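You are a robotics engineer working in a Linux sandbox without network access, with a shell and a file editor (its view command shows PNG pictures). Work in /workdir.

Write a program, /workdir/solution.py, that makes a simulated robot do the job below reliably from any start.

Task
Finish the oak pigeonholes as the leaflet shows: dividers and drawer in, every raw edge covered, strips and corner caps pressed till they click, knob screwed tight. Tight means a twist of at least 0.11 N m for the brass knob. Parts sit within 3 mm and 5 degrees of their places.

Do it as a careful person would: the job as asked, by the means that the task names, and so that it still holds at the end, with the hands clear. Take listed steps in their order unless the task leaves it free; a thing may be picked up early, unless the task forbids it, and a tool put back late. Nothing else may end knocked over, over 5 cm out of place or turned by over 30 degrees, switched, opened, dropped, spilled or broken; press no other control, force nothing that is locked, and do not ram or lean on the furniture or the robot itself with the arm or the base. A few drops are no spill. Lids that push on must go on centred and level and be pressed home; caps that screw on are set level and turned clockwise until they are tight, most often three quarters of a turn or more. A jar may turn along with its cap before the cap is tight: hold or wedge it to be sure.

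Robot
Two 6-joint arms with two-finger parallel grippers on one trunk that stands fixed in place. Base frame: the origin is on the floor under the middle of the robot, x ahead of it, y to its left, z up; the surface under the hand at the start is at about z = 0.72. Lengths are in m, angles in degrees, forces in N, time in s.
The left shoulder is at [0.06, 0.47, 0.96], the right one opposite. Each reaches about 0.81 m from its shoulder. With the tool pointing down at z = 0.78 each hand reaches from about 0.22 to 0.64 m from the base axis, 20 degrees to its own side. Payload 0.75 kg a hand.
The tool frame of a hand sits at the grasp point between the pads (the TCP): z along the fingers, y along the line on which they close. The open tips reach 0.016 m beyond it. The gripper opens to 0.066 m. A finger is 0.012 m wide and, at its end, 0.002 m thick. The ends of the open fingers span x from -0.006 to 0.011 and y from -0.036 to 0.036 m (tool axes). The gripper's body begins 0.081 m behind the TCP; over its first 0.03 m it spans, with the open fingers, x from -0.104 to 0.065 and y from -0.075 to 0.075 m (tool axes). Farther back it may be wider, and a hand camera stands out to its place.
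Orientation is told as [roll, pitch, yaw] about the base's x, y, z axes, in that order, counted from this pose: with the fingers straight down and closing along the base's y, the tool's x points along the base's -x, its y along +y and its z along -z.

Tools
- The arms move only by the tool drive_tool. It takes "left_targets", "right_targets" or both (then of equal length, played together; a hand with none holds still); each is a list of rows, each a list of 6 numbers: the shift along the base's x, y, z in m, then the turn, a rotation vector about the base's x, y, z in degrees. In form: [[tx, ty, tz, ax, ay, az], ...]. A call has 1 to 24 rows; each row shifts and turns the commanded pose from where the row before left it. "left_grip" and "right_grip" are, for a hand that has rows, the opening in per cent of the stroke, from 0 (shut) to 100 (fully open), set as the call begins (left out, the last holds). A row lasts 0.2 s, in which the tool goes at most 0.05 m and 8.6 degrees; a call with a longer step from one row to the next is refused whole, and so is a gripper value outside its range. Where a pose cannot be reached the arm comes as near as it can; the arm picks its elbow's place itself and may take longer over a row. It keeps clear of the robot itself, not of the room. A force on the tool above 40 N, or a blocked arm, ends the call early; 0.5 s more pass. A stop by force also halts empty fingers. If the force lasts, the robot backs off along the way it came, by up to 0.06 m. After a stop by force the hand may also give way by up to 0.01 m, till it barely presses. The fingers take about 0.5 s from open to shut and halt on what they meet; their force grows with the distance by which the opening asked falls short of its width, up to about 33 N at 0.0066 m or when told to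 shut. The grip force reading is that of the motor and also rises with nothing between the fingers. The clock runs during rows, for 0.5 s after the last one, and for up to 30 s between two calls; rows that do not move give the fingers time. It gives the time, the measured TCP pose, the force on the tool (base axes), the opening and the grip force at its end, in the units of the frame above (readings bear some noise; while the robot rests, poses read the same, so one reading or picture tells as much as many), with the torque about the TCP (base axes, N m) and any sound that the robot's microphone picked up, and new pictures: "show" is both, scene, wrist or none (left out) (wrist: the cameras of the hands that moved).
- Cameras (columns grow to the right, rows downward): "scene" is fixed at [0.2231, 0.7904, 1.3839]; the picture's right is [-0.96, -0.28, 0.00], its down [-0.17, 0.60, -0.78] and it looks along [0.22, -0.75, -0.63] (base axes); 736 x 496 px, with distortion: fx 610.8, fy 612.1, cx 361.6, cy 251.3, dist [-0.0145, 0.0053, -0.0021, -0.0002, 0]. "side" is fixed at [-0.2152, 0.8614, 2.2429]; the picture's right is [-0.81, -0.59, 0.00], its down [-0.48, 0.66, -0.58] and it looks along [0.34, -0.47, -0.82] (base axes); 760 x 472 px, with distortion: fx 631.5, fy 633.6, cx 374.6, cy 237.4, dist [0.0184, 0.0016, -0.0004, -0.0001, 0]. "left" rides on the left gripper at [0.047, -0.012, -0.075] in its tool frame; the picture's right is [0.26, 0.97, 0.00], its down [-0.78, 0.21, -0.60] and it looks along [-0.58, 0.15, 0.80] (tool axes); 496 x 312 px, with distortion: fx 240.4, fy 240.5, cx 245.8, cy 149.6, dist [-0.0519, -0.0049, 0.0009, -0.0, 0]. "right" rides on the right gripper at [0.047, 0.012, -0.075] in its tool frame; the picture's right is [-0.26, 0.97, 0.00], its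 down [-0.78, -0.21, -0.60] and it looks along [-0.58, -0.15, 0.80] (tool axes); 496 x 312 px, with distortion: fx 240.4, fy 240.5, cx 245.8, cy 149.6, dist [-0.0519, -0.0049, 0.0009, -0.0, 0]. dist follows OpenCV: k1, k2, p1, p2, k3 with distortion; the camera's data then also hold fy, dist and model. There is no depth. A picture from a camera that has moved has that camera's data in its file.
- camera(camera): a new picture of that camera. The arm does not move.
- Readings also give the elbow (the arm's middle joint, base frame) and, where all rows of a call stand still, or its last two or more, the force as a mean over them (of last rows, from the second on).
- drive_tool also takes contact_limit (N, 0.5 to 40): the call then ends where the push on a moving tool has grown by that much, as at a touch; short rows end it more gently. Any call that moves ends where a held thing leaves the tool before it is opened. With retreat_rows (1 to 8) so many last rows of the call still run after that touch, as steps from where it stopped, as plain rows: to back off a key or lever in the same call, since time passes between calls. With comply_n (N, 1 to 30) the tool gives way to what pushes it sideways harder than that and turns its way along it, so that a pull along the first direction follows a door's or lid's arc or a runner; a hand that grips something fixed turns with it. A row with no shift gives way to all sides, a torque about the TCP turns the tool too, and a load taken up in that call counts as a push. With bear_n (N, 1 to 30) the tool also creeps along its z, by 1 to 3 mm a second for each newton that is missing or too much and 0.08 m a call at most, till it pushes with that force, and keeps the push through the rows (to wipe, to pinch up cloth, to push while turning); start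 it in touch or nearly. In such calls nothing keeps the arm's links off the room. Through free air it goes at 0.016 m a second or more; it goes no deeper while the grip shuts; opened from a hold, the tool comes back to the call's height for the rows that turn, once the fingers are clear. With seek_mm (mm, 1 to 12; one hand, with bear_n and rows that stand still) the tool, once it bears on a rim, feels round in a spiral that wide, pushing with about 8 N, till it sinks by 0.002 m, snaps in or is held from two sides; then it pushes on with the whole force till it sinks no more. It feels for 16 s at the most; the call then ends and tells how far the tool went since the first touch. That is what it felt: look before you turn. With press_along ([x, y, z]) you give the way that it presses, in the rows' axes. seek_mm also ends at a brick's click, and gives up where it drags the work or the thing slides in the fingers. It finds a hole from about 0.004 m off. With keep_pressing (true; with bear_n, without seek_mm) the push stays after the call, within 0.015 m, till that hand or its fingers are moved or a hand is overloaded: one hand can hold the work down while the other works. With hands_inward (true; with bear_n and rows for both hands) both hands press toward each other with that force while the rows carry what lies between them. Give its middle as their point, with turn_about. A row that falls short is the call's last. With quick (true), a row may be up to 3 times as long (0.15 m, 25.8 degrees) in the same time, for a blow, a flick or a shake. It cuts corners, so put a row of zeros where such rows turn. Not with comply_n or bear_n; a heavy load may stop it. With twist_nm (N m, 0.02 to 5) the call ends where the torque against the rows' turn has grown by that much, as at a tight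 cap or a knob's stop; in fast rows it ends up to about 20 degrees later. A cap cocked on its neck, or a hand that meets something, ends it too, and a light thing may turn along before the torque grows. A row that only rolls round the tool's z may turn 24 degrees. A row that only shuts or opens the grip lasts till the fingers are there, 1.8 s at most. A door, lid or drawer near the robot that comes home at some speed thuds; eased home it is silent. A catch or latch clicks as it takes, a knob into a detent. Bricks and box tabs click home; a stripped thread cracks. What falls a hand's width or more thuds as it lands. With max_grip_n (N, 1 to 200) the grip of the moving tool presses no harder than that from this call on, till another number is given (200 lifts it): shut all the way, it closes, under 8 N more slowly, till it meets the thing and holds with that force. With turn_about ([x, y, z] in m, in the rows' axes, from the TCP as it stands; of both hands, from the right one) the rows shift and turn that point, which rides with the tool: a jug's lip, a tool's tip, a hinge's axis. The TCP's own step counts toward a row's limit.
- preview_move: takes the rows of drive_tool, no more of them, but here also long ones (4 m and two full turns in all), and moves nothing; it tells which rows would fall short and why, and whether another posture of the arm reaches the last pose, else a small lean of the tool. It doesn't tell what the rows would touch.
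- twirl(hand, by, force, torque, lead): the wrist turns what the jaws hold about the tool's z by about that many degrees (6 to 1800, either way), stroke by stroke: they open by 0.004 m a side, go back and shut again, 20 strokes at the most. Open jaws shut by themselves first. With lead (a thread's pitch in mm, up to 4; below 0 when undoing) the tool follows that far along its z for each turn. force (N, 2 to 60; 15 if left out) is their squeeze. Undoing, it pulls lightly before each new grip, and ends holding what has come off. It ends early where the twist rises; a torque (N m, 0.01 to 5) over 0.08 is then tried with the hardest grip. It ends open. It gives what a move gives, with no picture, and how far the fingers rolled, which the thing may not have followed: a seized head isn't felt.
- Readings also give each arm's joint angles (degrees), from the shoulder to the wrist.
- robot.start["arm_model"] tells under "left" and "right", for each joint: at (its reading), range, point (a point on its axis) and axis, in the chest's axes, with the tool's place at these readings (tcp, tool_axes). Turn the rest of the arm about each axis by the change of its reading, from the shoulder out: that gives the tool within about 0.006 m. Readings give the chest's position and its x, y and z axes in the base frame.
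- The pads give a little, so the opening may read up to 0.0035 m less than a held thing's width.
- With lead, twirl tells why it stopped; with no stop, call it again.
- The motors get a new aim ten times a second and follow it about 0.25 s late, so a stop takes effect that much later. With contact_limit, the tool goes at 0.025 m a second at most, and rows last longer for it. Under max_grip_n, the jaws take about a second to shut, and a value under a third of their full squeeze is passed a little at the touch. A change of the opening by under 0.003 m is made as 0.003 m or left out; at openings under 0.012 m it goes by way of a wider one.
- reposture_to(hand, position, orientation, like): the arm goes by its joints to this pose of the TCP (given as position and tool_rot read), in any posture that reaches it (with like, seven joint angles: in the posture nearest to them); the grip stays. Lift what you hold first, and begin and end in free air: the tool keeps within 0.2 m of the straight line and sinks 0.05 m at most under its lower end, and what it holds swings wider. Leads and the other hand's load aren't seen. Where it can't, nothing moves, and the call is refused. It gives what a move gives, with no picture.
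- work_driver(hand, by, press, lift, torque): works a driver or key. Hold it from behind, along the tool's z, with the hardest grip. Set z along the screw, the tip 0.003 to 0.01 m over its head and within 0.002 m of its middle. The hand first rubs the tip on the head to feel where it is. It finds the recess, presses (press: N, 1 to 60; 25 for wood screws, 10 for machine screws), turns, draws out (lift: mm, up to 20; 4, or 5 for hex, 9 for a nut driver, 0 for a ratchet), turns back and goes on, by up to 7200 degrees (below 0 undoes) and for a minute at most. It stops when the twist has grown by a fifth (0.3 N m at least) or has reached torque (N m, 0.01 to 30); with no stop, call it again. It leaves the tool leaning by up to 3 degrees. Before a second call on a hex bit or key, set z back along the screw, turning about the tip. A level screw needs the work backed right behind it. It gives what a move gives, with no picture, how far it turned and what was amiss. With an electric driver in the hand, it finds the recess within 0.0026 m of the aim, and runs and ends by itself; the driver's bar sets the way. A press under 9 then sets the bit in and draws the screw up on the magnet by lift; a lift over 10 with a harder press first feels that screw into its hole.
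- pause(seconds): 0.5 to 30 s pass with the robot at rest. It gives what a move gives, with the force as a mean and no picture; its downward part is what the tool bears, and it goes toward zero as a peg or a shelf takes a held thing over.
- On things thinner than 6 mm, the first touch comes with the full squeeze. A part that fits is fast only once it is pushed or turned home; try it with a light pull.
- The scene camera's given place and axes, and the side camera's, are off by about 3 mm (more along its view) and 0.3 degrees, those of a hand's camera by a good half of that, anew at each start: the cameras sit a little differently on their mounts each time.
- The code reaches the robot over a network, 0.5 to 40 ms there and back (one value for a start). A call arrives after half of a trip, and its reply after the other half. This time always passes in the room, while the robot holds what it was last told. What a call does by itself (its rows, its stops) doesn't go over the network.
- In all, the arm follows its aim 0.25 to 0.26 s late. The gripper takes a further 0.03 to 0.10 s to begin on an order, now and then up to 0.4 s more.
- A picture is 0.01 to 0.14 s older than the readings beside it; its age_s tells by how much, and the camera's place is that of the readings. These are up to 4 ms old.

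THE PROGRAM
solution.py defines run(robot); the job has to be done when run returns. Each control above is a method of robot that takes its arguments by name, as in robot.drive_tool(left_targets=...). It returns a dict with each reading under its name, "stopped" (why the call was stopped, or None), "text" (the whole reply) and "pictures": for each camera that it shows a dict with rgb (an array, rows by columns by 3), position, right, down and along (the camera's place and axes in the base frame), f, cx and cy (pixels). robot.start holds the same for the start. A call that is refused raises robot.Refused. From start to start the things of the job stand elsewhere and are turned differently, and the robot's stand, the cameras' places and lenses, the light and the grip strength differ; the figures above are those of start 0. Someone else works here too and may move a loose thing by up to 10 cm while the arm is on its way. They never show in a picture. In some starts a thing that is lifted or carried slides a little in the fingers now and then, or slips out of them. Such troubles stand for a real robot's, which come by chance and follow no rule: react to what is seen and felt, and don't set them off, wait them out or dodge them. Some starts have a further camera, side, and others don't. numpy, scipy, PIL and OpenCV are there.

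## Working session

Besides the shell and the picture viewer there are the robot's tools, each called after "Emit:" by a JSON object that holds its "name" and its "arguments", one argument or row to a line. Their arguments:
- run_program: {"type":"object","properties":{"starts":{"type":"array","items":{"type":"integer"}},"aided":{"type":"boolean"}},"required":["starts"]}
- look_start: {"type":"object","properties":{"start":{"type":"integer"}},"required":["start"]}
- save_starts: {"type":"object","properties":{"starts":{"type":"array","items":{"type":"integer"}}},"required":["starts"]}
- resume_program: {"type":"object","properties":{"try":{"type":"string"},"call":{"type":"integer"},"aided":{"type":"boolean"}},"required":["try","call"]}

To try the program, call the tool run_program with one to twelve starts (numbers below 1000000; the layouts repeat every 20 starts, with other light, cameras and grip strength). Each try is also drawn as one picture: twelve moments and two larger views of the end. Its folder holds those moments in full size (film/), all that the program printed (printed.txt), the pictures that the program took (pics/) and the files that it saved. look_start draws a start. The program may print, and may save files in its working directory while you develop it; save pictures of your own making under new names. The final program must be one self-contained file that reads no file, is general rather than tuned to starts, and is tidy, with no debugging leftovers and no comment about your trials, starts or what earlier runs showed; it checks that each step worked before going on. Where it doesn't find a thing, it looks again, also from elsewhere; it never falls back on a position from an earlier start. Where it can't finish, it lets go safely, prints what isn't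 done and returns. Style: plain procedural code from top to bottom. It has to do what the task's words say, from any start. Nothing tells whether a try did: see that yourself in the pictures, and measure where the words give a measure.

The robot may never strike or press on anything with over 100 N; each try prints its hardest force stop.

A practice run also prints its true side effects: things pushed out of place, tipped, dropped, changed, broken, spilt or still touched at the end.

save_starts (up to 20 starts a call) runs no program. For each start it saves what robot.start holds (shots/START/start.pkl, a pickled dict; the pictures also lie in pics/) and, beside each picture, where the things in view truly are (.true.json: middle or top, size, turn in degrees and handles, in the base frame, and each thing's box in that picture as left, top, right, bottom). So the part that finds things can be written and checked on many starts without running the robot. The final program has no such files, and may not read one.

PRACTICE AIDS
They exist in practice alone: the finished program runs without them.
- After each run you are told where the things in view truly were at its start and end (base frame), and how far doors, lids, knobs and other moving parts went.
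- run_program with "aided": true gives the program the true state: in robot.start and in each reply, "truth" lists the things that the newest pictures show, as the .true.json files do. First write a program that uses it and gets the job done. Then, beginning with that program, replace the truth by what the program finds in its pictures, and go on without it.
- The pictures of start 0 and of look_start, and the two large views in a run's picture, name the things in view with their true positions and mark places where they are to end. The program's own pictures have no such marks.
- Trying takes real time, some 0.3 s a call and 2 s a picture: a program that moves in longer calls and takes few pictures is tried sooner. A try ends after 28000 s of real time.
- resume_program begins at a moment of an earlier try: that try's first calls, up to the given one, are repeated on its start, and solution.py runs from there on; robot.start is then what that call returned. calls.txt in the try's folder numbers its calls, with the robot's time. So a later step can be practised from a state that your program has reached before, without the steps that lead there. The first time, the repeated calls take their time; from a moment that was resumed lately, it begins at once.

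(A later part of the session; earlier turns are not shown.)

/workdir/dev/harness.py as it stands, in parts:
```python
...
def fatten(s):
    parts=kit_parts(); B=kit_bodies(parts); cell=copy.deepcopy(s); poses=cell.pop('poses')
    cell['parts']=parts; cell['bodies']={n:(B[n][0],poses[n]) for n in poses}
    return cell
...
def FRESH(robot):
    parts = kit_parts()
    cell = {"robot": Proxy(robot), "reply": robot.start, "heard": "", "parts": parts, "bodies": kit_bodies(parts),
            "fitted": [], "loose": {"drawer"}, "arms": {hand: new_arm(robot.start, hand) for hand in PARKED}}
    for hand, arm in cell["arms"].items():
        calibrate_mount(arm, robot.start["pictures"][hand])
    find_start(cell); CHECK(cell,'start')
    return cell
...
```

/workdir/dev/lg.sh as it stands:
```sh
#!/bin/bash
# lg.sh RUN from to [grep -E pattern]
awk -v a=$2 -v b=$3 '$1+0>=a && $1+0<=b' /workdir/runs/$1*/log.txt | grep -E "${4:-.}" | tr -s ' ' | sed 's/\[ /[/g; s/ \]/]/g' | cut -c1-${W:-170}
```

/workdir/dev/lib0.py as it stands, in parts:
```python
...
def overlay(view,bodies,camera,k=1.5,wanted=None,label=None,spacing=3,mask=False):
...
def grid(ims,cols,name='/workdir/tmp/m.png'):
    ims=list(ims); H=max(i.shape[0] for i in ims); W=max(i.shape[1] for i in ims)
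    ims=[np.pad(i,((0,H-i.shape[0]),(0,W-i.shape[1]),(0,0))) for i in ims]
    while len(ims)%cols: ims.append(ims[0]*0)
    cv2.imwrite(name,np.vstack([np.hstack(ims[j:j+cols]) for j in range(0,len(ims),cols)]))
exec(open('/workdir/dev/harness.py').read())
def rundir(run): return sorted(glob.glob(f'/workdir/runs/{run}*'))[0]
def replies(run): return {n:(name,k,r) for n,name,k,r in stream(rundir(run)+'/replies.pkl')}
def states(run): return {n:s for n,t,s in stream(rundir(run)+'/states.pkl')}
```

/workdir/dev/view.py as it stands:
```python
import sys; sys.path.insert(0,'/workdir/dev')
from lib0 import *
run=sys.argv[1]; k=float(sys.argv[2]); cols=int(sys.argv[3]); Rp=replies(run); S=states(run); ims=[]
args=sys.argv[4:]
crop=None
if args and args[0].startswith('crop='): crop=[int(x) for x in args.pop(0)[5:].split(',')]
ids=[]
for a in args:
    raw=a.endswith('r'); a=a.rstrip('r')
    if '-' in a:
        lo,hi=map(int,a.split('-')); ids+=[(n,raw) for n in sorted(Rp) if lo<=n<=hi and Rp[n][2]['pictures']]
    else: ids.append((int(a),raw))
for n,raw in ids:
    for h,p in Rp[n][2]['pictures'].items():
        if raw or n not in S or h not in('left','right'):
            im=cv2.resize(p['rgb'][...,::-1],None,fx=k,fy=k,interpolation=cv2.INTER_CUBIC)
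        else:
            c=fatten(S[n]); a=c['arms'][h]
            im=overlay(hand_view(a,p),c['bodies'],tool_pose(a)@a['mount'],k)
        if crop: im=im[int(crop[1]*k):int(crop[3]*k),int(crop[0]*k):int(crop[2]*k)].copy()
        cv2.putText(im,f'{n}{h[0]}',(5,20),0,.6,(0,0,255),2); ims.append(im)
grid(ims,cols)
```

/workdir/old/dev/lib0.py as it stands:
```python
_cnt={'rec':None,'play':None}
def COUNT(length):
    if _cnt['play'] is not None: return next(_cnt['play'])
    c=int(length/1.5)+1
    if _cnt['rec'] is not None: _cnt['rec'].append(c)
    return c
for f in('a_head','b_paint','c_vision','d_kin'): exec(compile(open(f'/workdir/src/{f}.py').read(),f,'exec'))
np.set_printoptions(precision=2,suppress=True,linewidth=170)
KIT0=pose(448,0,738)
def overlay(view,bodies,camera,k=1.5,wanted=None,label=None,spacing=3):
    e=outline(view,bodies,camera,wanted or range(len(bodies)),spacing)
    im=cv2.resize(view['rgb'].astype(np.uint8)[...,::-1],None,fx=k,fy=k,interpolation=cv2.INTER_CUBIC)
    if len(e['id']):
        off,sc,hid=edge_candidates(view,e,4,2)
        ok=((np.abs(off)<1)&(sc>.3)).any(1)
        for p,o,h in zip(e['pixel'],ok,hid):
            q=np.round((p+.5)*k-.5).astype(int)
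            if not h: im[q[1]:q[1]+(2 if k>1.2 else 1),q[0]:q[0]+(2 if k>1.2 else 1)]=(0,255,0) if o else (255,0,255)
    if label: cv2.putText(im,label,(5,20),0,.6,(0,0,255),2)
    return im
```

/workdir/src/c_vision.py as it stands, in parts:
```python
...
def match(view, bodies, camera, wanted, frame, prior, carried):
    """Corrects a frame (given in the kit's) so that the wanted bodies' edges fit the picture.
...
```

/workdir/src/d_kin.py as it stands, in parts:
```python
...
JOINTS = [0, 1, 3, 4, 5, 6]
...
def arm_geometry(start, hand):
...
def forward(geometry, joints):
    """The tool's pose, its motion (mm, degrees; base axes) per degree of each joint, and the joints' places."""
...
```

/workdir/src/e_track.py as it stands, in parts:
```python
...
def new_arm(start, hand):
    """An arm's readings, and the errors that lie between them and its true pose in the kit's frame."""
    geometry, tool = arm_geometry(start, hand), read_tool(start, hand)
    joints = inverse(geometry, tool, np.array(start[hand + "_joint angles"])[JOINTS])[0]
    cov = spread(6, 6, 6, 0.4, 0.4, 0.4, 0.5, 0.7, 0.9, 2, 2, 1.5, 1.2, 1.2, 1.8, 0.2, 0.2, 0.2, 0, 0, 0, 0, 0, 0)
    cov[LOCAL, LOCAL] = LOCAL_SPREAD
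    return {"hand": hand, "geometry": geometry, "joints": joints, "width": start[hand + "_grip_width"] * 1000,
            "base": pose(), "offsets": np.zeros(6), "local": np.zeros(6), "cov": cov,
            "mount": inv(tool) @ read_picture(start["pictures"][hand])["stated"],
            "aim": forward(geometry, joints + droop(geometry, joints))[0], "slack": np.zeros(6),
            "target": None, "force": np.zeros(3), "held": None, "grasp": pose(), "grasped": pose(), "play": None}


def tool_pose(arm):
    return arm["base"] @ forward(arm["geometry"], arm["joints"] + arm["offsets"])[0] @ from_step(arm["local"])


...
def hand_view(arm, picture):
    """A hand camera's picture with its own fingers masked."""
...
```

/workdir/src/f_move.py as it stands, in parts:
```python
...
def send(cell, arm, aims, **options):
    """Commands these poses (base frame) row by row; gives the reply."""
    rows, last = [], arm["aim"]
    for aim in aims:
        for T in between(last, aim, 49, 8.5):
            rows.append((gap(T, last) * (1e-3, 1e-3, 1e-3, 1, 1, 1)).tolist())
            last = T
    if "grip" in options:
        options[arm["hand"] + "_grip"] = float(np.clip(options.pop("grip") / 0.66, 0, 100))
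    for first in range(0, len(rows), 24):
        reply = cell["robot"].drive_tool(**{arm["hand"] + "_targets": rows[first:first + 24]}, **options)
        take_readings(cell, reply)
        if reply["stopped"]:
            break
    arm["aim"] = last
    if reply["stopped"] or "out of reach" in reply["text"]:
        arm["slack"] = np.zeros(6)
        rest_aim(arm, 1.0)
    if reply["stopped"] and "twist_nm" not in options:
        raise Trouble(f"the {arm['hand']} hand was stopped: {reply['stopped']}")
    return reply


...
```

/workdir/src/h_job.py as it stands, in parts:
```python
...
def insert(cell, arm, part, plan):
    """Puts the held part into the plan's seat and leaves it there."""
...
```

```bash
cd /workdir; W=230 dev/lg.sh 019_start19 392 513 "knob|\*\*\*|guide" | cut -c1-200 | head -60
```

```text
392 see knob [0.4 -0.12 0.03 -0.01 -0.01 0.02] 22 22
394 see knob [0.08 0.09 0.02 -0.01 -0.01 0.] 36 41
398 grip knob 23.2 [-0.57 -0.3 -0.26 -0.2 -0.06 0.19]
405 guide [0. -1. -1.2 1. 1.] [6.23 6.98 -3.34 -12.9 12.69 0.35] [0.9, -1.4, 4.6]
406 guide [0. 0.8 -2.2 0. 1.] [6.24 7.07 -3.22 -12.94 12.64 -0.06] [-3.7, 2.7, 3.2]
407 guide [0. 0.2 -2.5] [-0.57 -0.12 -2.62 -0.49 0.17 0.2] [-4.3, 7.4, 2.4]
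407 level knob 2.62 of 2.5
408 entered knob 2.58 of 3
410 == CHECK knob clock 649.8 real 1171 cpu 55
417 knob gripped 23.8 [-1.15 -0.81 3.39 0.17 -0.2 0.31] 10.1 [-0.01, -0.05, 0.02]
418 knob turned 23.8 [2.43 2.48 1.55 0.2 -0.59 0.28] [-0.8, -0.2, 6.9] [-0.09, 0.01, 0.08] None
419 knob turned 24.0 [1.89 -1.21 -1.46 -0.12 0.57 0.38] [-1.2, -1.6, 8.9] [0.0, -0.04, 0.13] None
424 knob gripped 24.0 [-0.47 -0.76 -2.42 -0.03 -0.59 0.09] 10.0 [-0.01, 0.03, -0.05]
425 knob turned 24.0 [1.07 0.87 -3.34 -0.27 -0.05 0.38] [0.3, 0.5, 5.2] [-0.1, 0.02, 0.13] None
426 knob turned 24.2 [0.65 -1.12 -3.9 -0.32 0.52 0.17] [2.7, 3.2, 8.6] [-0.08, 0.09, 0.12] None
431 knob gripped 24.2 [-0.7 -0.32 -3.8 0.26 -0.52 0.09] 9.2 [0.11, -0.01, -0.04]
432 knob turned 24.2 [0.88 0.09 -4.12 -0.31 0.23 0.37] [-1.4, -1.4, 0.2] [0.01, -0.06, 0.09] None
433 knob turned 24.2 [0.45 -2.1 -5. -0.22 0.63 0.07] [0.0, 0.3, 6.3] [-0.01, 0.08, 0.09] None
438 knob gripped 24.2 [-0.09 -1.48 -4.64 0.08 -0.57 0.25] 10.0 [0.06, -0.03, -0.05]
439 knob turned 24.2 [-0.39 -0.98 -5.79 -0.87 0.48 0.43] [-4.5, -7.5, 0.3] [0.03, -0.01, 0.12] None
440 knob turned 24.2 [-0.42 -1.77 -6.56 -0.1 0.44 0.24] [-0.6, -0.6, 4.7] [-0.01, 0.02, 0.1] None
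445 knob gripped 21.0 [0.92 -1.64 -12.6 -0.02 -0.6 0.25] 9.7 [0.07, -0.09, -0.08]
446 knob turned 21.1 [-1.73 -2.59 -3.53 -1.27 0.61 0.31] [0.1, 0.6, -3.7] [0.0, -0.06, 0.1] None
447 knob turned 21.4 [-1.99 0.39 -10.48 0.17 0.69 0.94] [7.3, 11.1, -1.0] [0.04, -0.03, 0.13] None
452 knob gripped 24.0 [-3.02 -1. -4.84 -0.25 -0.89 0.61] 10.3 [-0.01, 0.02, -0.03]
453 knob turned 23.8 [1.17 1.32 -4.98 0.09 -0.07 0.61] [-0.4, -1.2, 0.6] [0.07, -0.1, 0.09] None
454 knob turned 23.8 [0.65 -3.27 -6.28 -0.35 0.69 -0.1] [-3.0, -4.1, 4.2] [0.07, -0.03, 0.09] None
459 knob gripped 21.4 [-0.61 -2.18 -13.07 -0.09 -0.43 0.42] 9.8 [0.02, 0.02, 0.01]
460 knob turned 21.6 [-0.78 -1.34 -8.51 -1.25 0.81 0.19] [-2.0, -3.6, -1.8] [0.09, -0.07, 0.09] None
461 knob turned 21.9 [-1.24 -1.63 -12.12 0.02 1.05 0.42] [3.6, 4.7, 0.2] [0.03, -0.09, 0.09] None
466 knob gripped 24.2 [-3.56 -1.07 -8.61 -0.15 -1.3 0.61] 9.7 [-0.05, -0.02, 0.02]
467 knob turned 24.2 [1.04 1.33 -8.5 -0.2 0.21 0.3] [-1.7, -1.1, 0.9] [0.11, -0.17, 0.1] None
468 knob turned 22.1 [-0.49 0.71 -12.75 0.47 0.46 0.2] [1.4, 2.3, 0.6] [0.15, -0.03, 0.22] None
473 knob gripped 21.8 [-0.54 -0.3 -13.03 -0.19 -0.91 0.1] 9.7 [0.03, 0.16, -0.03]
474 *** drive_tool ['stopped in row 9 (right hand): the torque grew by the amount asked; the commanded pose is now the measured one']
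474 knob turned 21.9 [-8.88 3.59 -11.62 -0.45 0.14 93.68] [-3.7, -2.7, -1.3] [0.03, 0.05, -0.22] stopped in row 9 (right hand): the torque grew by the amount asked; the commanded pose is now the measu
479 knob gripped 23.8 [-0.79 -0.09 -2.8 -0.28 -0.49 0.87] 10.1 [-0.16, 0.02, 0.01]
480 knob turned 23.8 [-0.61 -0.82 -6.38 -0.59 0.34 0.67] [-1.8, -2.2, 4.6] [0.04, -0.03, 0.16] None
481 knob turned 9.9 [-4.08 13.05 -5.31 1.67 -0.4 1.34] [5.2, 12.7, -2.7] [0.14, -0.04, 0.21] None
482 *** drive_tool ["right hand out of reach, approached as far as the arm can: row 1 (row 1: the arm can't take that pose from this posture; short by 0.0 m and 4.0 degrees)"]
486 knob gripped 0.0 [-14.23 -5.35 -11.82 0.07 -1.96 2.41] 4.5 [0.03, 0.0, 0.08]
487 knob turned 0.0 [6.71 -17.43 -12.81 -0.47 1.78 -0.4] [-5.8, -6.1, -0.2] [0.1, -0.01, 0.06] None
488 knob turned 0.0 [8.76 -15.15 -13.31 0.39 -0.55 -0.53] [3.0, 3.2, 4.6] [0.06, -0.02, 0.1] None
493 knob gripped 0.0 [0.19 -7.63 -9.88 -1.24 0.26 0.37] 0.0 [-0.02, 0.04, 0.04]
494 knob turned 0.0 [1.77 -3.38 -0.6 -1.09 0.68 0.16] [-3.2, -5.6, 0.5] [0.02, 0.02, 0.03] None
495 knob turned 0.0 [-0.13 -3.42 -8.12 -0.89 0.91 0.47] [3.4, 5.0, 0.5] [-0.01, 0.05, 0.06] None
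500 knob gripped 0.0 [-2.51 0.88 -4.51 -0.31 0.62 0.27] 0.1 [-0.02, 0.01, -0.05]
501 knob turned 0.0 [3.16 -5.86 -0.48 -1.25 0.42 -0.35] [-1.1, -1.7, -3.1] [0.06, -0.05, 0.07] None
502 knob turned 0.0 [3.14 -4.2 -7.29 -1. 0.99 -0.43] [1.6, 2.3, 1.1] [-0.01, 0.05, 0.05] None
507 knob gripped 0.0 [-3.98 -0.01 -0.17 0.06 -0.32 0.29] 0.0 [0.0, -0.07, -0.06]
508 knob turned 0.0 [3.56 -1.89 -5.39 -0.42 0.23 -0.13] [2.1, 2.9, 1.2] [-0.07, -0.01, 0.07] None
509 knob turned 0.0 [2.25 -5.13 -12.09 -1.08 0.88 -0.23] [-0.4, -0.3, 0.8] [0.0, 0.08, 0.06] None
```

```bash
cd /workdir; W=230 dev/lg.sh 019_start15 259 513 "knob|\*\*\*" | cut -c1-260 | head -60
```

```text
259 PLAN knob ('left', 9, 315, 15, 0, 0, [338, 545]) True
261 see knob [0.41 0.04 0.02 0. -0.01 -0.] 19 19
263 see knob [0.06 0.02 0.04 -0.01 -0. -0.] 36 40
267 grip knob 23.1 [2.5 -1.69 0.53 -0.28 -0.03 0.43]
276 level knob 1.62 of 2.5
277 entered knob 1.83 of 3
279 == CHECK knob clock 439.0 real 800 cpu 37
286 knob gripped 22.4 [0.22 -1.64 -4.02 -0.2 0.28 0.07] 9.6 [0.08, -0.03, -0.05]
287 knob turned 22.4 [-0.09 -0.23 -4.11 -1.23 0.18 0.33] [-0.9, -1.5, 0.6] [0.03, -0.06, 0.06] None
288 knob turned 22.4 [-0.58 -1.78 -5.88 -1.18 0.88 0.11] [-3.2, -4.8, 0.6] [0.08, -0.02, 0.06] None
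293 knob gripped 24.1 [0.61 0.33 -1.27 -0.27 0.14 -0.02] 9.9 [-0.01, 0.0, -0.02]
294 knob turned 24.1 [0.46 -0.94 -0.25 -0.3 0.11 -0.22] [5.2, 6.3, -1.3] [0.03, 0.11, 0.09] None
295 knob turned 24.1 [1.05 -0.58 -3.12 -0.29 0.74 0.08] [-0.1, 0.0, 4.3] [0.03, -0.14, 0.11] None
300 knob gripped 23.8 [-0.88 1.33 -0.44 0.06 -0.71 0.5] 10.1 [-0.06, 0.04, -0.05]
301 knob turned 23.8 [1.11 0.65 -1.65 0.2 -0.41 0.3] [4.7, 6.2, 11.1] [-0.08, -0.01, 0.11] None
302 knob turned 23.8 [0.73 -0.78 -2.29 0.06 0.04 0.4] [-0.7, -0.4, 7.2] [0.02, -0.09, 0.08] None
307 knob gripped 23.4 [1.9 1.62 5.92 0.21 -0.59 0.25] 9.4 [-0.12, -0.07, -0.02]
308 knob turned 23.8 [0.81 0.28 -1.51 0.65 -0.13 -0.01] [4.1, 5.2, 9.5] [-0.07, 0.01, 0.06] None
309 knob turned 23.8 [0.6 0.21 -2.18 0.01 -0.38 -0.21] [-0.9, 0.4, 6.7] [0.09, 0.03, 0.1] None
314 knob gripped 23.8 [-0.5 -0.72 1.83 -0.24 0.31 0.16] 9.8 [-0.06, 0.08, 0.02]
315 knob turned 23.8 [1.49 0.62 0.85 -0.11 -0.35 0.26] [3.3, 2.1, 8.6] [-0.07, 0.03, 0.13] None
316 knob turned 23.8 [0.4 -0.9 -0.79 -0.55 0.06 0.36] [0.0, -2.0, 7.7] [-0.09, 0.06, 0.11] None
321 knob gripped 23.8 [0.97 1.01 -2.61 -0.23 0.61 0.03] 10.2 [0.0, -0.01, -0.04]
322 knob turned 23.8 [-1.08 -1.75 -1.26 -0.68 0.41 0.43] [-2.3, -2.8, -3.1] [0.09, 0.02, 0.04] None
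323 knob turned 23.8 [0. -0.46 -3.64 -0.29 0.28 0.66] [0.8, 0.5, 5.5] [0.01, -0.1, 0.07] None
328 knob gripped 23.8 [0.21 -0.21 -2.3 -0.13 0.22 0.05] 9.7 [-0.04, 0.08, -0.05]
329 knob turned 23.8 [0.45 -0.31 -3.44 -0.51 0.3 0.03] [-3.1, -3.0, 2.9] [0.1, 0.01, 0.09] None
330 knob turned 23.8 [0.84 0.57 -4.44 -0.2 0.39 0.46] [-2.1, -1.5, 4.2] [0.07, -0.15, 0.09] None
335 knob gripped 23.8 [-0.4 0.75 -0.8 0.01 -0.35 0.66] 10.3 [-0.14, 0.07, 0.06]
336 knob turned 23.8 [1.22 1.16 -1.3 0.01 -0.19 -0.05] [-1.5, -1.2, 5.0] [0.1, -0.06, 0.08] None
337 knob turned 23.8 [0.73 -0.59 -5.86 -0.3 0.37 0.46] [3.1, 4.6, 6.9] [-0.05, -0.03, 0.17] None
342 knob gripped 23.8 [-0.59 0.55 0.73 -0.08 0.03 0.13] 9.7 [0.09, -0.08, -0.02]
343 knob turned 23.8 [1.5 0.61 -6.41 -0.28 0.47 0.42] [3.4, 3.7, 7.5] [-0.13, 0.01, 0.15] None
344 knob turned 24.1 [0.8 -0.49 -9.8 -0.7 0.43 0.45] [2.3, 2.4, 5.2] [-0.08, 0.03, 0.15] None
349 knob gripped 23.8 [0.49 0.56 -1.44 0.08 -0.24 0.56] 9.7 [-0.01, 0.11, -0.06]
350 knob turned 23.8 [1.29 0.84 -4.76 -0.26 -0.03 0.54] [0.2, 2.0, 5.8] [0.02, -0.01, 0.11] None
351 knob turned 24.1 [0.71 -1.61 -8.93 -0.82 0.62 0.34] [-1.5, -0.9, 1.6] [-0.06, -0.01, 0.2] None
356 knob gripped 23.8 [2.46 2.07 -2.82 -0.21 -0.33 0.54] 9.3 [-0.04, 0.12, 0.05]
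357 knob turned 23.8 [-0.1 -1.16 -2.08 -0.08 0.21 0.03] [5.9, 8.1, -0.6] [-0.05, 0.03, 0.15] None
358 *** drive_tool ['stopped in row 22 (right hand): the held thing left the tool; the commanded pose is now the measured one']
358 knob turned 0.0 [-7.27 14.53 -0.53 2.09 -0.33 1.08] [-2.4, -3.2, -1.3] [0.06, -0.07, -0.01] stopped in row 22 (right hand): the held thing left the tool; the commanded pose is now the measured one
363 knob gripped 23.8 [-1.57 -1.44 -0.98 0.02 0.05 -0.23] 9.1 [0.09, 0.0, 0.0]
364 knob turned 23.8 [1.59 2.11 -3.89 -0.47 -0. 0.53] [-1.2, -3.3, 3.0] [-0.05, -0.07, 0.16] None
365 knob turned 15.7 [-2.93 11.45 -7.25 1.28 -0.3 0.99] [7.2, 11.4, 0.6] [-0.06, 0.06, 0.18] None
370 knob gripped 23.8 [0.4 1.65 1.89 0.3 -0.29 0.36] 9.6 [0.11, -0.04, 0.0]
371 *** drive_tool ['stopped in row 14 (right hand): the held thing left the tool; the commanded pose is now the measured one']
371 knob turned 0.0 [8.06 -12.46 -0.75 -1.59 0.85 51.53] [-1.6, -2.0, 0.2] [-0.01, -0.05, -0.01] stopped in row 14 (right hand): the held thing left the tool; the commanded pose is now the measured one
375 see knob [-0.05 0.77 1.42 0.05 0.01 -0.] 29 40
```

```bash
cd /workdir; W=130 dev/lg.sh 019_start19 411 513 "hand right" | awk '{print}' | cut -c1-90 | tail -22; python3 dev/view.py 019_start19 1 3 456 463 470 476 484 490; cat runs/019_start19/printed.txt | head
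```

```text
413 hand right [-0.38 -0.09 -0.29 0. 0.06 -0.01] 549 659 
415 hand right [0.06 -0.07 0.02 -0.02 0.01 0.03] 459 582 
422 hand right [0.62 -1.06 0.12 -0.22 -0.08 -0.02] 463 628 
429 hand right [-0.06 -0.05 0.04 -0.06 0.04 0.08] 471 638 
436 hand right [0.25 -0.11 0.42 -0.03 -0.09 0.08] 473 638 
443 hand right [0.32 0.5 0.26 0.08 -0.06 0.02] 479 639 
450 hand right [1.65 -1.15 0.51 -0.22 -0.3 -0.05] 477 659 
457 hand right [0.41 0.44 0.32 0.05 -0.05 -0.02] 477 645 
464 hand right [1.01 -0.78 0.55 -0.18 -0.21 -0.06] 556 661 
471 hand right [0.71 0.31 0.17 0.03 -0.08 0.02] 487 647 
477 hand right [1.16 -0.56 0.59 -0.19 -0.17 0.02] 457 594 
484 hand right [-1.22 1.47 -0.25 -0.09 -0.15 0.07] 119 600 BAD
484 hand right [-1.22 1.49 -0.26 -0.08 -0.15 0.06] 120 622 BAD
491 hand right [0.14 1.36 -0.34 -0.07 0.02 0.03] 51 595 BAD
491 hand right [0.16 1.38 -0.32 -0.07 0.01 0.04] 54 642 BAD
498 hand right [0.71 -0.79 0.25 0.09 0.07 0.01] 29 642 BAD
498 hand right [0.49 -0.85 0.7 0.1 0.05 0.13] 32 699 BAD
505 hand right [-0.37 1.04 -0.52 -0.08 -0.03 -0.03] 28 613 BAD
505 hand right [0.54 -0.01 -0.72 0.01 0.2 -0.06] 39 673 BAD
513 hand right [-0.07 0.04 -0.28 -0.08 0. 0.05] 31 630 BAD
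513 hand right [-0.06 0.03 -0.29 -0.07 -0. 0.05] 32 688 BAD
m(points[..., 2:], 1.0)) * view["f"] + view["centre"]
           ~~~~~~~^^^^^^^^^^^^^^^^^^^^^^^^^^^^^^^^^^^^^^^^^^^^^^^^^^^^^^^^^^
  File "solution.py", line 282, in distort
    k1, k2, p1, p2, k3 = view["dist"]
                         ~~~~^^^^^^^^
TypeError: 'NoneType' object is not subscriptable
```

View /workdir/runs/019_start15/film.png

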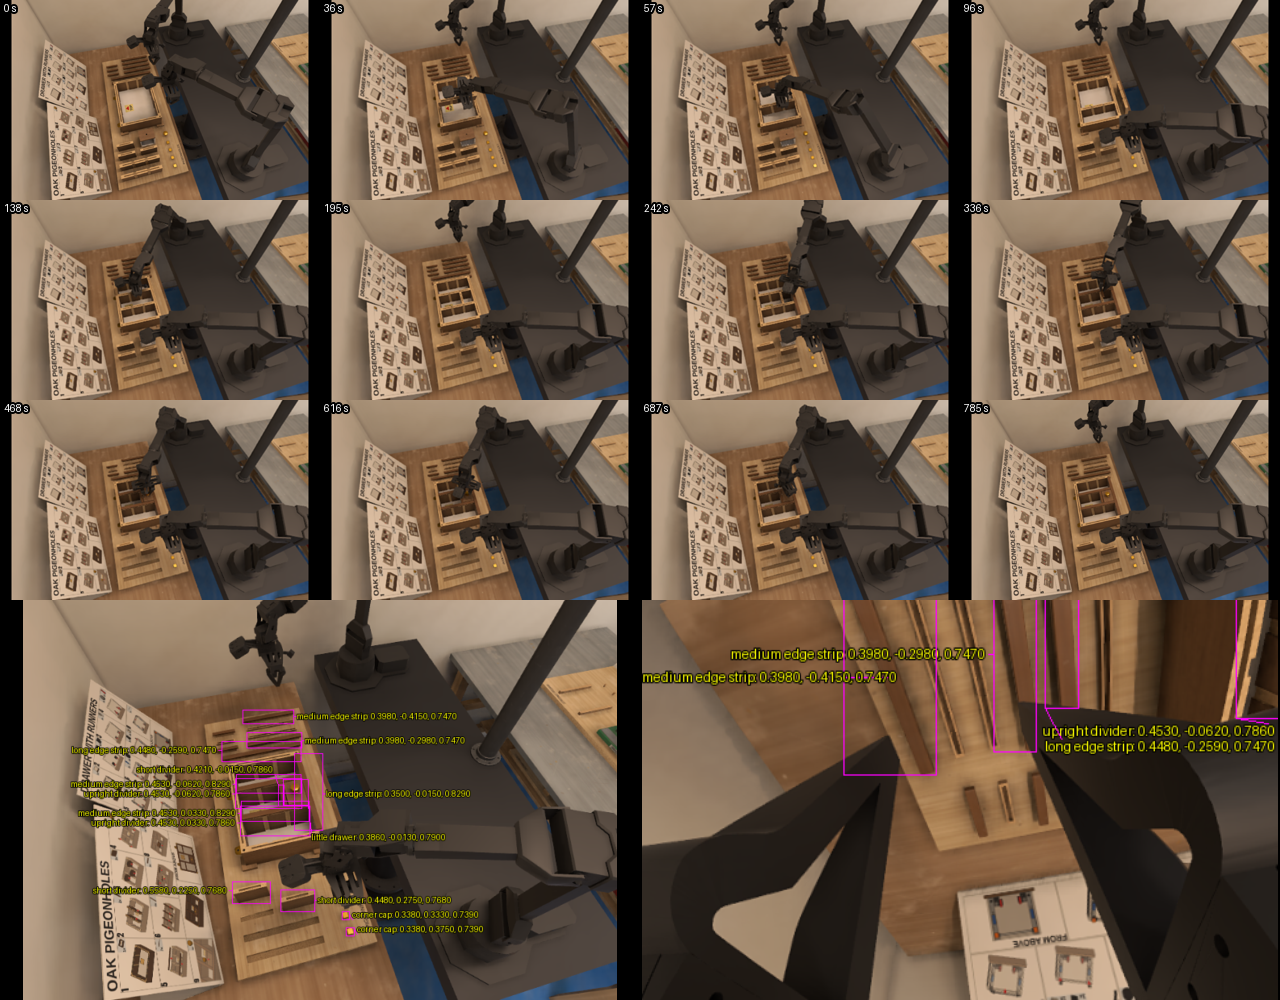

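```bash
cd /workdir; W=140 dev/lg.sh 019_start14 123 170 "PLAN|grip|held|guide|level" | sed 's/ guide//'; echo; W=140 dev/lg.sh 019_start17 149 200 "PLAN|grip|held|guide|level|enter" | sed 's/ guide//'
```

```text
123 PLAN far strip ('right', 6.4, 0, 40, -32, 0, [301, 566]) True
128 PLAN far strip ('right', 6.4, 0, 40, -32, 0, [299, 566]) True
136 grip far strip 14.9 [0.84 0.5 -0.02 0.2 -0.48 -0.26]
140 held [-0.7 -0.16 -0.51 -0.64 2.16 -0.33] 56 60 | far [-0.76 -0.03 -0.84 -0.45 2.02 -0.56] 56 61 
142 held [-0.69 -0.17 -0.5 -0.68 2.11 -0.36] 54 60 | far [-0.46 -0.25 -0.54 -0.17 2.63 -0.42] 53 58 
144 [-2.2 -1.5 -1.5 1. 1.] [1.88 2.36 3.22 -20.2 -1.89 -0.57] [-0.7, -0.8, 5.2]
145 [1.2 -1.5 -1.5 1. 1.] [-0.9 5.54 3.06 -20.17 -1.93 0.] [6.8, 4.8, -1.6]
146 [1.2 -1.5 -2. 0. 1.] [-0.38 4.13 2.14 -19.9 -0.43 0.26] [-6.8, -5.2, 7.4]
147 [0.8 0.8 -2.5 0. 1.] [0.08 4.93 1.92 -20.53 -0.55 0.04] [7.4, 2.6, 0.6]
148 [0. 0.2 -4.9] [3.28 3.14 -0.61 -0.05 -0.45 0.63] [-8.4, -5.0, 5.6]
148 level far strip -0.34 of 4.9
149 [0. 0. 15.] [1.5 1.99 14.03 0.24 -0.05 0.42] [0.2, 0.6, -3.3]
151 held [-0.62 -0.25 -0.46 -0.24 1.2 -0.14] 52 56 | far [-0.92 -0.01 -0.93 -0.32 0.64 -0.39] 52 57 
153 [-3.4 -2.1 -1.5 1. 1.] [4.03 2.42 3.87 -20.4 -2.03 0.01] [-0.8, -0.6, 2.6]
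154 [1.2 -2.1 -1.5 1. 1.] [1.01 4.97 1.13 -20.23 -1.67 0.53] [7.3, 7.1, -3.8]
155 [1.2 -2.1 -2. 0. 1.] [1.13 4.3 -3.17 -20.04 -0.24 0.8] [-4.7, -2.1, 2.2]
156 [0.8 0.8 -2.5 0. 1.] [1.2 4.19 -3.37 -20.8 0.12 0.36] [11.9, 7.0, -4.7]
157 [0. 0.2 -4.9] [2.37 2.32 -1.18 -0.37 -0.18 0.54] [-8.3, -4.8, 4.8]
157 level far strip 0.8 of 4.9
158 [0. 0. 15.] [-0.93 -0.39 13.61 0.14 0.23 0.33] [-0.2, 0.7, -3.0]
160 held [-0.24 -0.5 -0.2 -0. 0.63 -0.24] 46 55 | far [-0.94 -0.03 -1. 0.15 1.22 0.17] 31 39 
162 [-1.4 -0.7 -1.5 1. 1.] [1.36 5.44 1.03 -20.36 -1.68 0.23] [-1.8, -0.6, 3.5]
163 [1.2 -0.7 -1.5 1. 1.] [1.19 5.75 1.24 -20.15 -1.79 0.03] [5.8, 4.5, -3.0]
164 [1.2 -0.7 -2. 0. 1.] [1.07 6.73 -1.49 -19.87 -0.34 0.36] [-5.3, -3.8, 5.5]
165 [0.8 0.8 -2.5 0. 1.] [1.53 6.64 -1.44 -20.15 -0.18 0.2] [6.5, 2.7, -1.8]
166 [0. 0.2 -4.9] [2.59 2.58 -1.76 -0.19 0.01 0.37] [-10.5, -7.7, 5.6]
166 level far strip 1.73 of 4.9
167 [0. 0. 15.] [-0.15 -0.84 17.55 -0.41 -0.02 -0.21] [5.7, 3.6, -2.6]
169 held [-0.23 -0.57 -0.19 -0.31 -0.17 -0.47] 54 58 | far [-0.77 -0.19 -0.85 -0.65 -1.44 -0.96] 58 63 

149 PLAN left upright strip ('right', 6.4, 0, 35, -11, 0, [244, 567]) True
157 PLAN left upright strip ('right', 6.4, 0, 35, -11, 0, [245, 566]) True
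164 grip left upright strip 14.8 [0.84 0.28 -0.41 0.27 -0.27 -0.4]
167 held [0.02 -0.93 -0. 0.21 -0.97 -0.54] 53 64 | far [-2.29 -0.34 -2.91 -0.01 1.14 -0.36] 33 61 
169 held [-0.1 -0.92 -0.09 0.2 -0.89 -0.48] 53 63 | far [-0.98 -0.18 -1.37 0.12 -0.06 0.06] 43 60 
171 [-2.2 -1.5 -1.5 1. 1.] [2.14 -4.18 1.86 19.98 -2.6 0.15] [0.2, 0.0, 5.5]
172 [1.2 -1.5 -1.5 1. 1.] [-0.18 -6.06 0.9 19.87 -2.41 -0.09] [3.9, 5.0, -2.2]
173 [1.2 -1.5 -2. 0. 1.] [-1.74 -4. -1.76 19.7 0.06 -0.1] [-5.9, -7.3, 5.3]
174 [0.8 0.8 -2.5 0. 1.] [-1.51 -5.66 -1.86 19.93 0.32 -0.14] [2.9, 7.4, -2.1]
175 [0. 0.2 -4.9] [0.42 -1.01 -3.86 -0.11 0.06 -0.05] [-4.9, -8.8, 2.9]
175 level left upright strip 3.77 of 4.9
176 [0.2 -0.52 -5.9] [0.82 -0.55 -3.96 -0.1 0.06 -0.15] [-4.5, -9.7, 4.1]
177 [-0.3 -0.85 -5.9] [0.81 -0.55 -3.96 -0.1 0.06 -0.16] [-5.5, -9.7, 5.6]
178 [1.05 -0.11 -5.9] [0.62 -0.71 -3.74 0.23 -0.05 -0.32] [5.2, 8.9, 0.7]
179 held [0.02 -0. -0.02 0.45 1.01 0.41] 13 52 | far [-0.1 -0.99 -0.4 -0.06 1.17 -0.93] 58 64 SLID
179 entered left upright strip 1.21 of 5.4
180 [0. 0. 15.] [1.22 -0.47 18.23 0.17 0.02 -0.3] [1.6, 1.4, -1.7]
182 held [0.37 -0.15 0.31 0.08 -0.19 -0.11] 54 64 | far [0.36 -0.19 0.53 0.04 -0.23 -0.14] 54 64 
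184 [-3.4 -2.1 -1.5 1. 1.] [1.58 -3.19 0.37 20.07 -2.3 0.31] [-2.0, -3.4, 4.5]
185 [1.2 -2.1 -1.5 1. 1.] [-0.91 -4.24 0.06 19.84 -2.24 0.33] [4.9, 7.1, -2.6]
186 [1.2 -2.1 -2. 0. 1.] [-2.35 -3.35 -2.18 19.75 0.19 0.11] [-4.8, -7.6, 4.5]
187 [0.8 0.8 -2.5 0. 1.] [-1.45 -4.63 -1.96 20.19 0.12 -0.2] [3.0, 8.0, -1.4]
188 [0. 0.2 -4.9] [0.77 -0.3 -4.16 -0.33 0.08 0.14] [-3.4, -5.6, 2.9]
188 level left upright strip 4.05 of 4.9
189 held [0.19 -0.2 0.12 -0.09 1.58 -0.07] 55 62 | far [0.16 -0.22 0.23 0.02 1.68 -0.1] 55 62 
189 entered left upright strip 1.54 of 5.4
190 [0. 0. 15.] [0.69 -0.56 15.29 -0.05 0.19 -0.16] [0.3, 1.0, -2.4]
192 held [0.46 -0.19 0.34 -0.14 1.4 -0.15] 50 62 | far [0.43 -0.25 0.58 0.01 1.48 -0.22] 50 63 
194 [-1.4 -0.7 -1.5 1. 1.] [1.48 -5.61 1.62 19.83 -2.69 0.23] [-0.7, 0.1, 4.7]
195 [1.2 -0.7 -1.5 1. 1.] [-0.95 -6.07 0.78 19.72 -2.3 -0.13] [3.6, 4.9, -2.7]
196 [1.2 -0.7 -2. 0. 1.] [-3.22 -3.83 -2.1 19.63 -0.31 0.08] [-4.9, -5.9, 5.9]
197 [0.8 0.8 -2.5 0. 1.] [-2.66 -5.17 -1.91 19.7 -0.04 -0.07] [3.5, 7.4, -2.4]
198 [0. 0.2 -4.9] [0.2 -0.72 -4.25 -0.15 0.04 -0.31] [-3.4, -9.0, 3.8]
198 level left upright strip 4.2 of 4.9
199 held [-0.09 -0.06 -0.07 -0.83 2.22 -0.55] 52 63 | far [0.26 -0.34 0.34 -0.11 3.31 -0.34] 55 63 
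199 entered left upright strip 2.45 of 5.4
200 [0. 0. 15.] [1.91 -0.88 15.4 -0.22 0.04 -0.29] [-0.1, -0.3, -3.1]
```

```bash
cd /workdir; cat > tmp/a.py <<'E'
import sys,re; sys.path.insert(0,'/workdir/dev')
from lib0 import *
st=pickle.load(open('shots/0/start.pkl','rb')); G={h:arm_geometry(st,h) for h in('left','right')}
for run in sys.argv[1:]:
    R=replies(run); D={'left':[],'right':[]}
    for l in open(rundir(run)+'/log.txt'):
        m=re.match(r'(\d+) move (\w+) \[(.*)\]',l)
        if not m: continue
        n,h=int(m[1]),m[2]; e=np.array(m[3].split(),float)
        if n-1 not in R or h+'_joint angles' not in R[n-1][2] or len(R[n][1][h+'_targets'])>8: continue
        q=np.array(R[n][2][h+'_joint angles'])[JOINTS]; q0=np.array(R[n-1][2][h+'_joint angles'])[JOINTS]
        if abs(q[4])<25: continue
        J=forward(G[h],q)[1]; D[h].append(np.r_[np.linalg.solve(J,e),q-q0])
    for h,d in D.items():
        d=np.array(d)
        if len(d)<8: continue
        o=[]
        for j in range(6):
            k=np.abs(d[:,6+j])>0.4; A=np.c_[np.ones(k.sum()),np.sign(d[k,6+j])]; c=np.linalg.lstsq(A,d[k,j],rcond=None)[0]
            o.append(f'{c[0]:5.2f}{c[1]:6.2f}({np.std(d[k,j]-A@c):.2f})')
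        print(run[4:],h[0],len(d),*o)
E
python3 tmp/a.py 019_start14 019_start16 019_start17 019_start18 019_start19 018_start10 018_start11 018_start12
```

```text
start14 l 25 -0.02  0.28(0.17)  0.01  0.03(0.18) -0.09  0.08(0.34)  0.01  0.05(0.34)  0.06  0.06(0.29) -0.01 -0.05(0.45)
start14 r 25  0.19 -0.03(0.12)  0.03 -0.12(0.17) -0.02  0.03(0.31) -0.09  0.16(0.43) -0.01  0.05(0.24)  0.09  0.03(0.49)
start16 l 27  0.14  0.14(0.11)  0.04 -0.02(0.14) -0.07  0.06(0.16)  0.03  0.13(0.22)  0.08  0.08(0.24) -0.01  0.02(0.38)
start16 r 45 -0.05  0.08(0.14)  0.04 -0.03(0.16) -0.07 -0.09(0.24)  0.06  0.21(0.39)  0.03 -0.06(0.26) -0.13 -0.01(0.42)
start17 l 20  0.11  0.24(0.13) -0.02  0.01(0.17)  0.00  0.01(0.18)  0.06  0.03(0.26) -0.08 -0.07(0.22) -0.12 -0.10(0.38)
start17 r 31 -0.01  0.00(0.14)  0.03 -0.03(0.12) -0.05 -0.01(0.30) -0.03 -0.03(0.32)  0.09  0.08(0.22) -0.02 -0.01(0.38)
start18 l 28 -0.01  0.14(0.18)  0.02  0.03(0.16) -0.11 -0.02(0.25)  0.17  0.19(0.25)  0.12  0.02(0.21) -0.09  0.04(0.31)
start18 r 43  0.01 -0.03(0.08)  0.04  0.01(0.19) -0.05  0.02(0.27)  0.00  0.07(0.33)  0.07  0.09(0.28) -0.05  0.01(0.32)
start19 l 32  0.02  0.10(0.14) -0.00  0.05(0.20)  0.04 -0.04(0.28) -0.02  0.04(0.24) -0.04 -0.02(0.24) -0.01  0.10(0.26)
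start19 r 65 -0.04  0.11(0.15)  0.03 -0.01(0.19)  0.03 -0.09(0.29) -0.01  0.05(0.26)  0.03 -0.02(0.26)  0.02 -0.04(0.30)
start10 l 64 -0.01  0.11(0.14)  0.02 -0.01(0.13) -0.09  0.10(0.22)  0.04  0.03(0.27)  0.06  0.07(0.23) -0.01  0.01(0.32)
start10 r 33  0.10 -0.07(0.06) -0.10  0.07(0.41)  0.14  0.03(0.69)  0.12  0.18(0.44)  0.18  0.10(0.48)  0.01  0.08(0.46)
start11 l 56  0.04  0.02(0.10) -0.01 -0.01(0.16) -0.02  0.04(0.29)  0.02 -0.00(0.27)  0.05  0.06(0.26)  0.01 -0.05(0.34)
start11 r 31  0.01 -0.03(0.09)  0.02 -0.03(0.17) -0.04 -0.00(0.36) -0.06  0.01(0.40)  0.05  0.06(0.33)  0.10 -0.01(0.43)
start12 l 49  0.03  0.09(0.23)  0.04  0.00(0.28) -0.07 -0.11(0.55)  0.10  0.08(0.16)  0.07 -0.06(0.39) -0.05  0.10(0.26)
start12 r 21  0.07  0.02(0.05)  0.02  0.05(0.25) -0.06  0.04(0.39) -0.10  0.04(0.24)  0.07  0.01(0.31)  0.07 -0.01(0.28)
```

```bash
cd /workdir; W=120 dev/lg.sh 019_start14 124 128 "see|search"; W=120 dev/lg.sh 019_start17 150 157 "see|search"; grep -c search runs/019_*/log.txt; W=140 dev/lg.sh 019_start19 222 296 "PLAN|grip|held|guide|level|press|see m" | sed 's/ guide//' | head -32
```

```text
126 see far strip [-0.04 0.07 -0.01 -0. 0.04 0.06] 15 34
128 search far strip [-3.92 -247.89 14.01 -0. -0.01 -0.18] 47 50
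128 search far strip [-3.81 -247.93 14.01 -0.02 0. 179.8] 47 49
128 search far strip [12.25 -243.6 14. 0. 0. -0.26] 42 89
128 search far strip [12.25 -243.63 14. -0. 0. 179.7] 43 91
128 search far strip [21.83 -243.65 14. -0. -0. -0.33] 43 90
128 search far strip [21.83 -243.61 14. -0. 0. 179.7] 43 92
128 search far strip [16.18 -284.38 14.01 -0. 0. 1.05] 23 42
128 search far strip [16.19 -282.49 14. 0. 0. -179.88] 10 16
128 search far strip [14.16 -265.08 14. -0. -0. -0.] 0 15
128 search far strip [14.16 -265.07 14. -0. 0. -179.99] 0 17
151 see left upright strip [0.02 0.01 0. -0. -0.01 0.04] 7 23
153 search left upright strip [-54.04 -321.56 14.01 -0. -0.01 -0.19] 37 70
153 search left upright strip [-53.93 -321.55 14.01 -0.01 0. 179.83] 39 71
153 search left upright strip [-56.34 -343.42 14. 0. 0. 0.] 0 0
153 search left upright strip [-56.34 -343.42 14. 0. 0. 180.] 0 0
153 search left upright strip [-55. -360.83 14. 0. 0. 0.] 0 0
153 search left upright strip [-55. -360.83 14. 0. 0. 180.] 0 0
153 search left upright strip [-44.29 -343.42 14. 0. 0. 0.] 0 0
153 search left upright strip [-44.29 -343.42 14. 0. 0. 180.] 0 0
153 search left upright strip [-55. -399.65 14. 0. 0. 0.] 0 0
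153 search left upright strip [-55. -399.65 14. 0. 0. 180.] 0 0
155 search left upright strip [36.04 -241.67 14. 0. 0. 0.] 0 0
155 search left upright strip [36.04 -241.67 14. 0. 0. 180.] 0 0
155 search left upright strip [-1.45 -241.67 14. 0. 0. 0.] 0 0
155 search left upright strip [-1.45 -241.67 14. 0. 0. 180.] 0 0
155 search left upright strip [13.28 -241.67 14. 0. 0. 0.] 0 0
155 search left upright strip [13.28 -241.67 14. 0. 0. 180.] 0 0
155 search left upright strip [26.67 -241.67 14. 0. 0. 0.] 0 0
155 search left upright strip [26.67 -241.67 14. 0. 0. 180.] 0 0
155 search left upright strip [-47.28 -263.09 14. -0. -0. 0.01] 2 45
155 search left upright strip [-47.27 -263.09 14. -0. 0. 179.98] 1 44
157 search left upright strip [-54.63 -321.36 14.04 -0. -0.02 -0.13] 42 53
157 search left upright strip [-54.53 -321.38 14.05 -0.05 -0. 179.84] 43 54
157 search left upright strip [-59.58 -344.8 14. -0. 0. 0.11] 0 41
157 search left upright strip [-59.76 -344.76 14. -0. -0. -179.96] 0 40
157 search left upright strip [-16.32 -425.62 14. -0. 0. 0.13] 32 71
157 search left upright strip [-16.29 -425.61 14. -0. -0. -179.85] 33 72
157 search left upright strip [-8.47 -425.63 14. -0. 0. 0.13] 35 72
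157 search left upright strip [-8.46 -425.63 14. -0. -0. -179.85] 33 71
157 search left upright strip [-22.82 -425.66 14.01 -0. -0. 0.16] 32 70
157 search left upright strip [-22.63 -425.68 14.01 0. -0. -179.92] 32 70
runs/019_start14/log.txt:10
runs/019_start15/log.txt:0
runs/019_start16/log.txt:0
runs/019_start17/log.txt:30
runs/019_start18/log.txt:0
runs/019_start19/log.txt:80
222 PLAN middle divider strip ('right', 6.4, 0, 10, 0, 0, [481, 557]) True
224 see middle divider strip [-0.03 0.26 -0. -0. 0. -0.18] 23 39
226 see middle divider strip [0.02 -0.12 -0. -0. 0.01 0.1] 16 44
228 PLAN middle divider strip ('right', 6.4, 0, 5, -5, 0, [496, 569]) True
230 see middle divider strip [0.26 3.01 -0.02 0. 0. -1.76] 21 49
236 PLAN middle divider strip ('right', 6.4, 180, 10, 0, 180, [482, 557]) True
238 see middle divider strip [-0.04 2.12 0. -0. -0. -2.25] 26 44
240 see middle divider strip [0.95 -0.97 0. -0. 0. 1.13] 19 48
242 PLAN middle divider strip ('right', 6.4, 180, 5, -5, 180, [494, 568]) True
244 see middle divider strip [0.38 3.25 -0.02 0. 0. -2.08] 22 49
250 PLAN middle divider strip ('right', 6.4, 180, 10, 0, 180, [482, 556]) True
252 see middle divider strip [-0.33 -1.97 -0. 0. 0. -1.37] 22 31
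254 see middle divider strip [1. 0.99 0. 0. -0. -0.48] 34 51
257 grip middle divider strip 10.9 [0.66 2.63 0.42 -0. -0.24 0.31]
260 held [0.41 -0.55 -0.08 0.31 -0.61 -0.02] 36 50 | far [0.44 -0.58 -0.01 0.22 -0.87 -0.06] 39 54 
262 held [0.32 -0.17 -0.1 -0.11 -0.65 -0.28] 37 60 | far [0.4 -0.17 -0.16 -0.11 -0.9 -0.32] 36 60 
264 [-2.2 -1.5 -1.5 1. 1.] [-1.22 -3.35 3.92 20.12 6.3 -0.69] [-0.3, -0.6, 5.7]
265 [1.2 -1.5 -1.5 1. 1.] [1.94 -3.84 3.82 19.91 6.38 -0.75] [4.5, 6.2, -0.8]
266 [1.2 -1.5 -2. 0. 1.] [2.61 -2.57 -1. 19.65 0.07 -0.23] [-3.3, -5.6, 3.6]
267 [0.8 0.8 -2.5 0. 1.] [1.62 -5.2 -1.7 19.75 0.17 -0.27] [5.8, 6.4, -0.3]
268 [0. 0.2 -4.9] [0.16 -1.01 -4.11 0.03 -0.03 0.] [-5.3, -5.8, 2.6]
268 level middle divider strip 4.1 of 4.9
269 held [-0.03 -0.55 -0.1 -0.04 0.02 -0.53] 30 32 | far [-0.12 -0.43 -0.73 0.17 -0.92 -0.77] 32 33 
270 [0. 0. -6.] [-0.35 0.36 -5.24 -0.08 0.16 0.01] [0.6, 1.7, 14.5]
271 [0. 0. -6.] [-0.28 0.37 -5.36 0.01 0.26 -0.01] [1.8, 3.0, 18.4]
272 [0. 0. -6.] [0.04 0.15 -5.44 -0.08 0.16 0.01] [-2.6, -1.3, 20.2]
273 [0. 0. -6.] [0.56 0.05 -5.02 -0.08 0.05 0.01] [-3.0, -1.4, 5.2]
279 press 10 [0.11 0.91 3.23 -0.01 -0.27 0.06] [-2.3, -1.6, 18.6]
280 press 15 [0.02 1.01 3.14 -0.01 -0.26 0.16] [1.6, 2.5, 23.7]
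281 press 21 [-0.28 1.11 2.94 -0.01 -0.26 0.26] [1.9, 2.0, 31.1]
286 press 10 [-0.03 2.23 5.62 0.56 -0.32 0.16] [-2.5, -2.3, 18.1]
287 press 15 [-0.14 2.13 5.43 0.54 -0.18 0.18] [-2.1, -0.9, 23.6]
```

```bash
cd /workdir; cat > tmp/v.py <<'E'
import sys; sys.path.insert(0,'/workdir/dev')
from lib0 import *
k=float(sys.argv[1]); cols=int(sys.argv[2]); crop=[int(x) for x in sys.argv[3].split(',')]; ims=[]
for a in sys.argv[4:]:
    run,n=a.split(':'); raw=n.endswith('r'); n=int(n.rstrip('r')); R=replies(run); S=states(run)
    for h,p in R[n][2]['pictures'].items():
        if raw: im=cv2.resize(p['rgb'][...,::-1],None,fx=k,fy=k,interpolation=cv2.INTER_CUBIC)
        else:
            c=fatten(S[n]); a=c['arms'][h]; im=overlay(hand_view(a,p),c['bodies'],tool_pose(a)@a['mount'],k)
        im=im[int(crop[1]*k):int(crop[3]*k),int(crop[0]*k):int(crop[2]*k)].copy(); cv2.putText(im,f'{run[4:]} {n}',(5,20),0,.6,(0,0,255),2); ims.append(im)
grid(ims,cols)
E
python3 tmp/v.py 2.5 2 100,0,400,170 019_start17:151 019_start19:226 019_start14:126 019_start19:224
```

```text
(no output)
```

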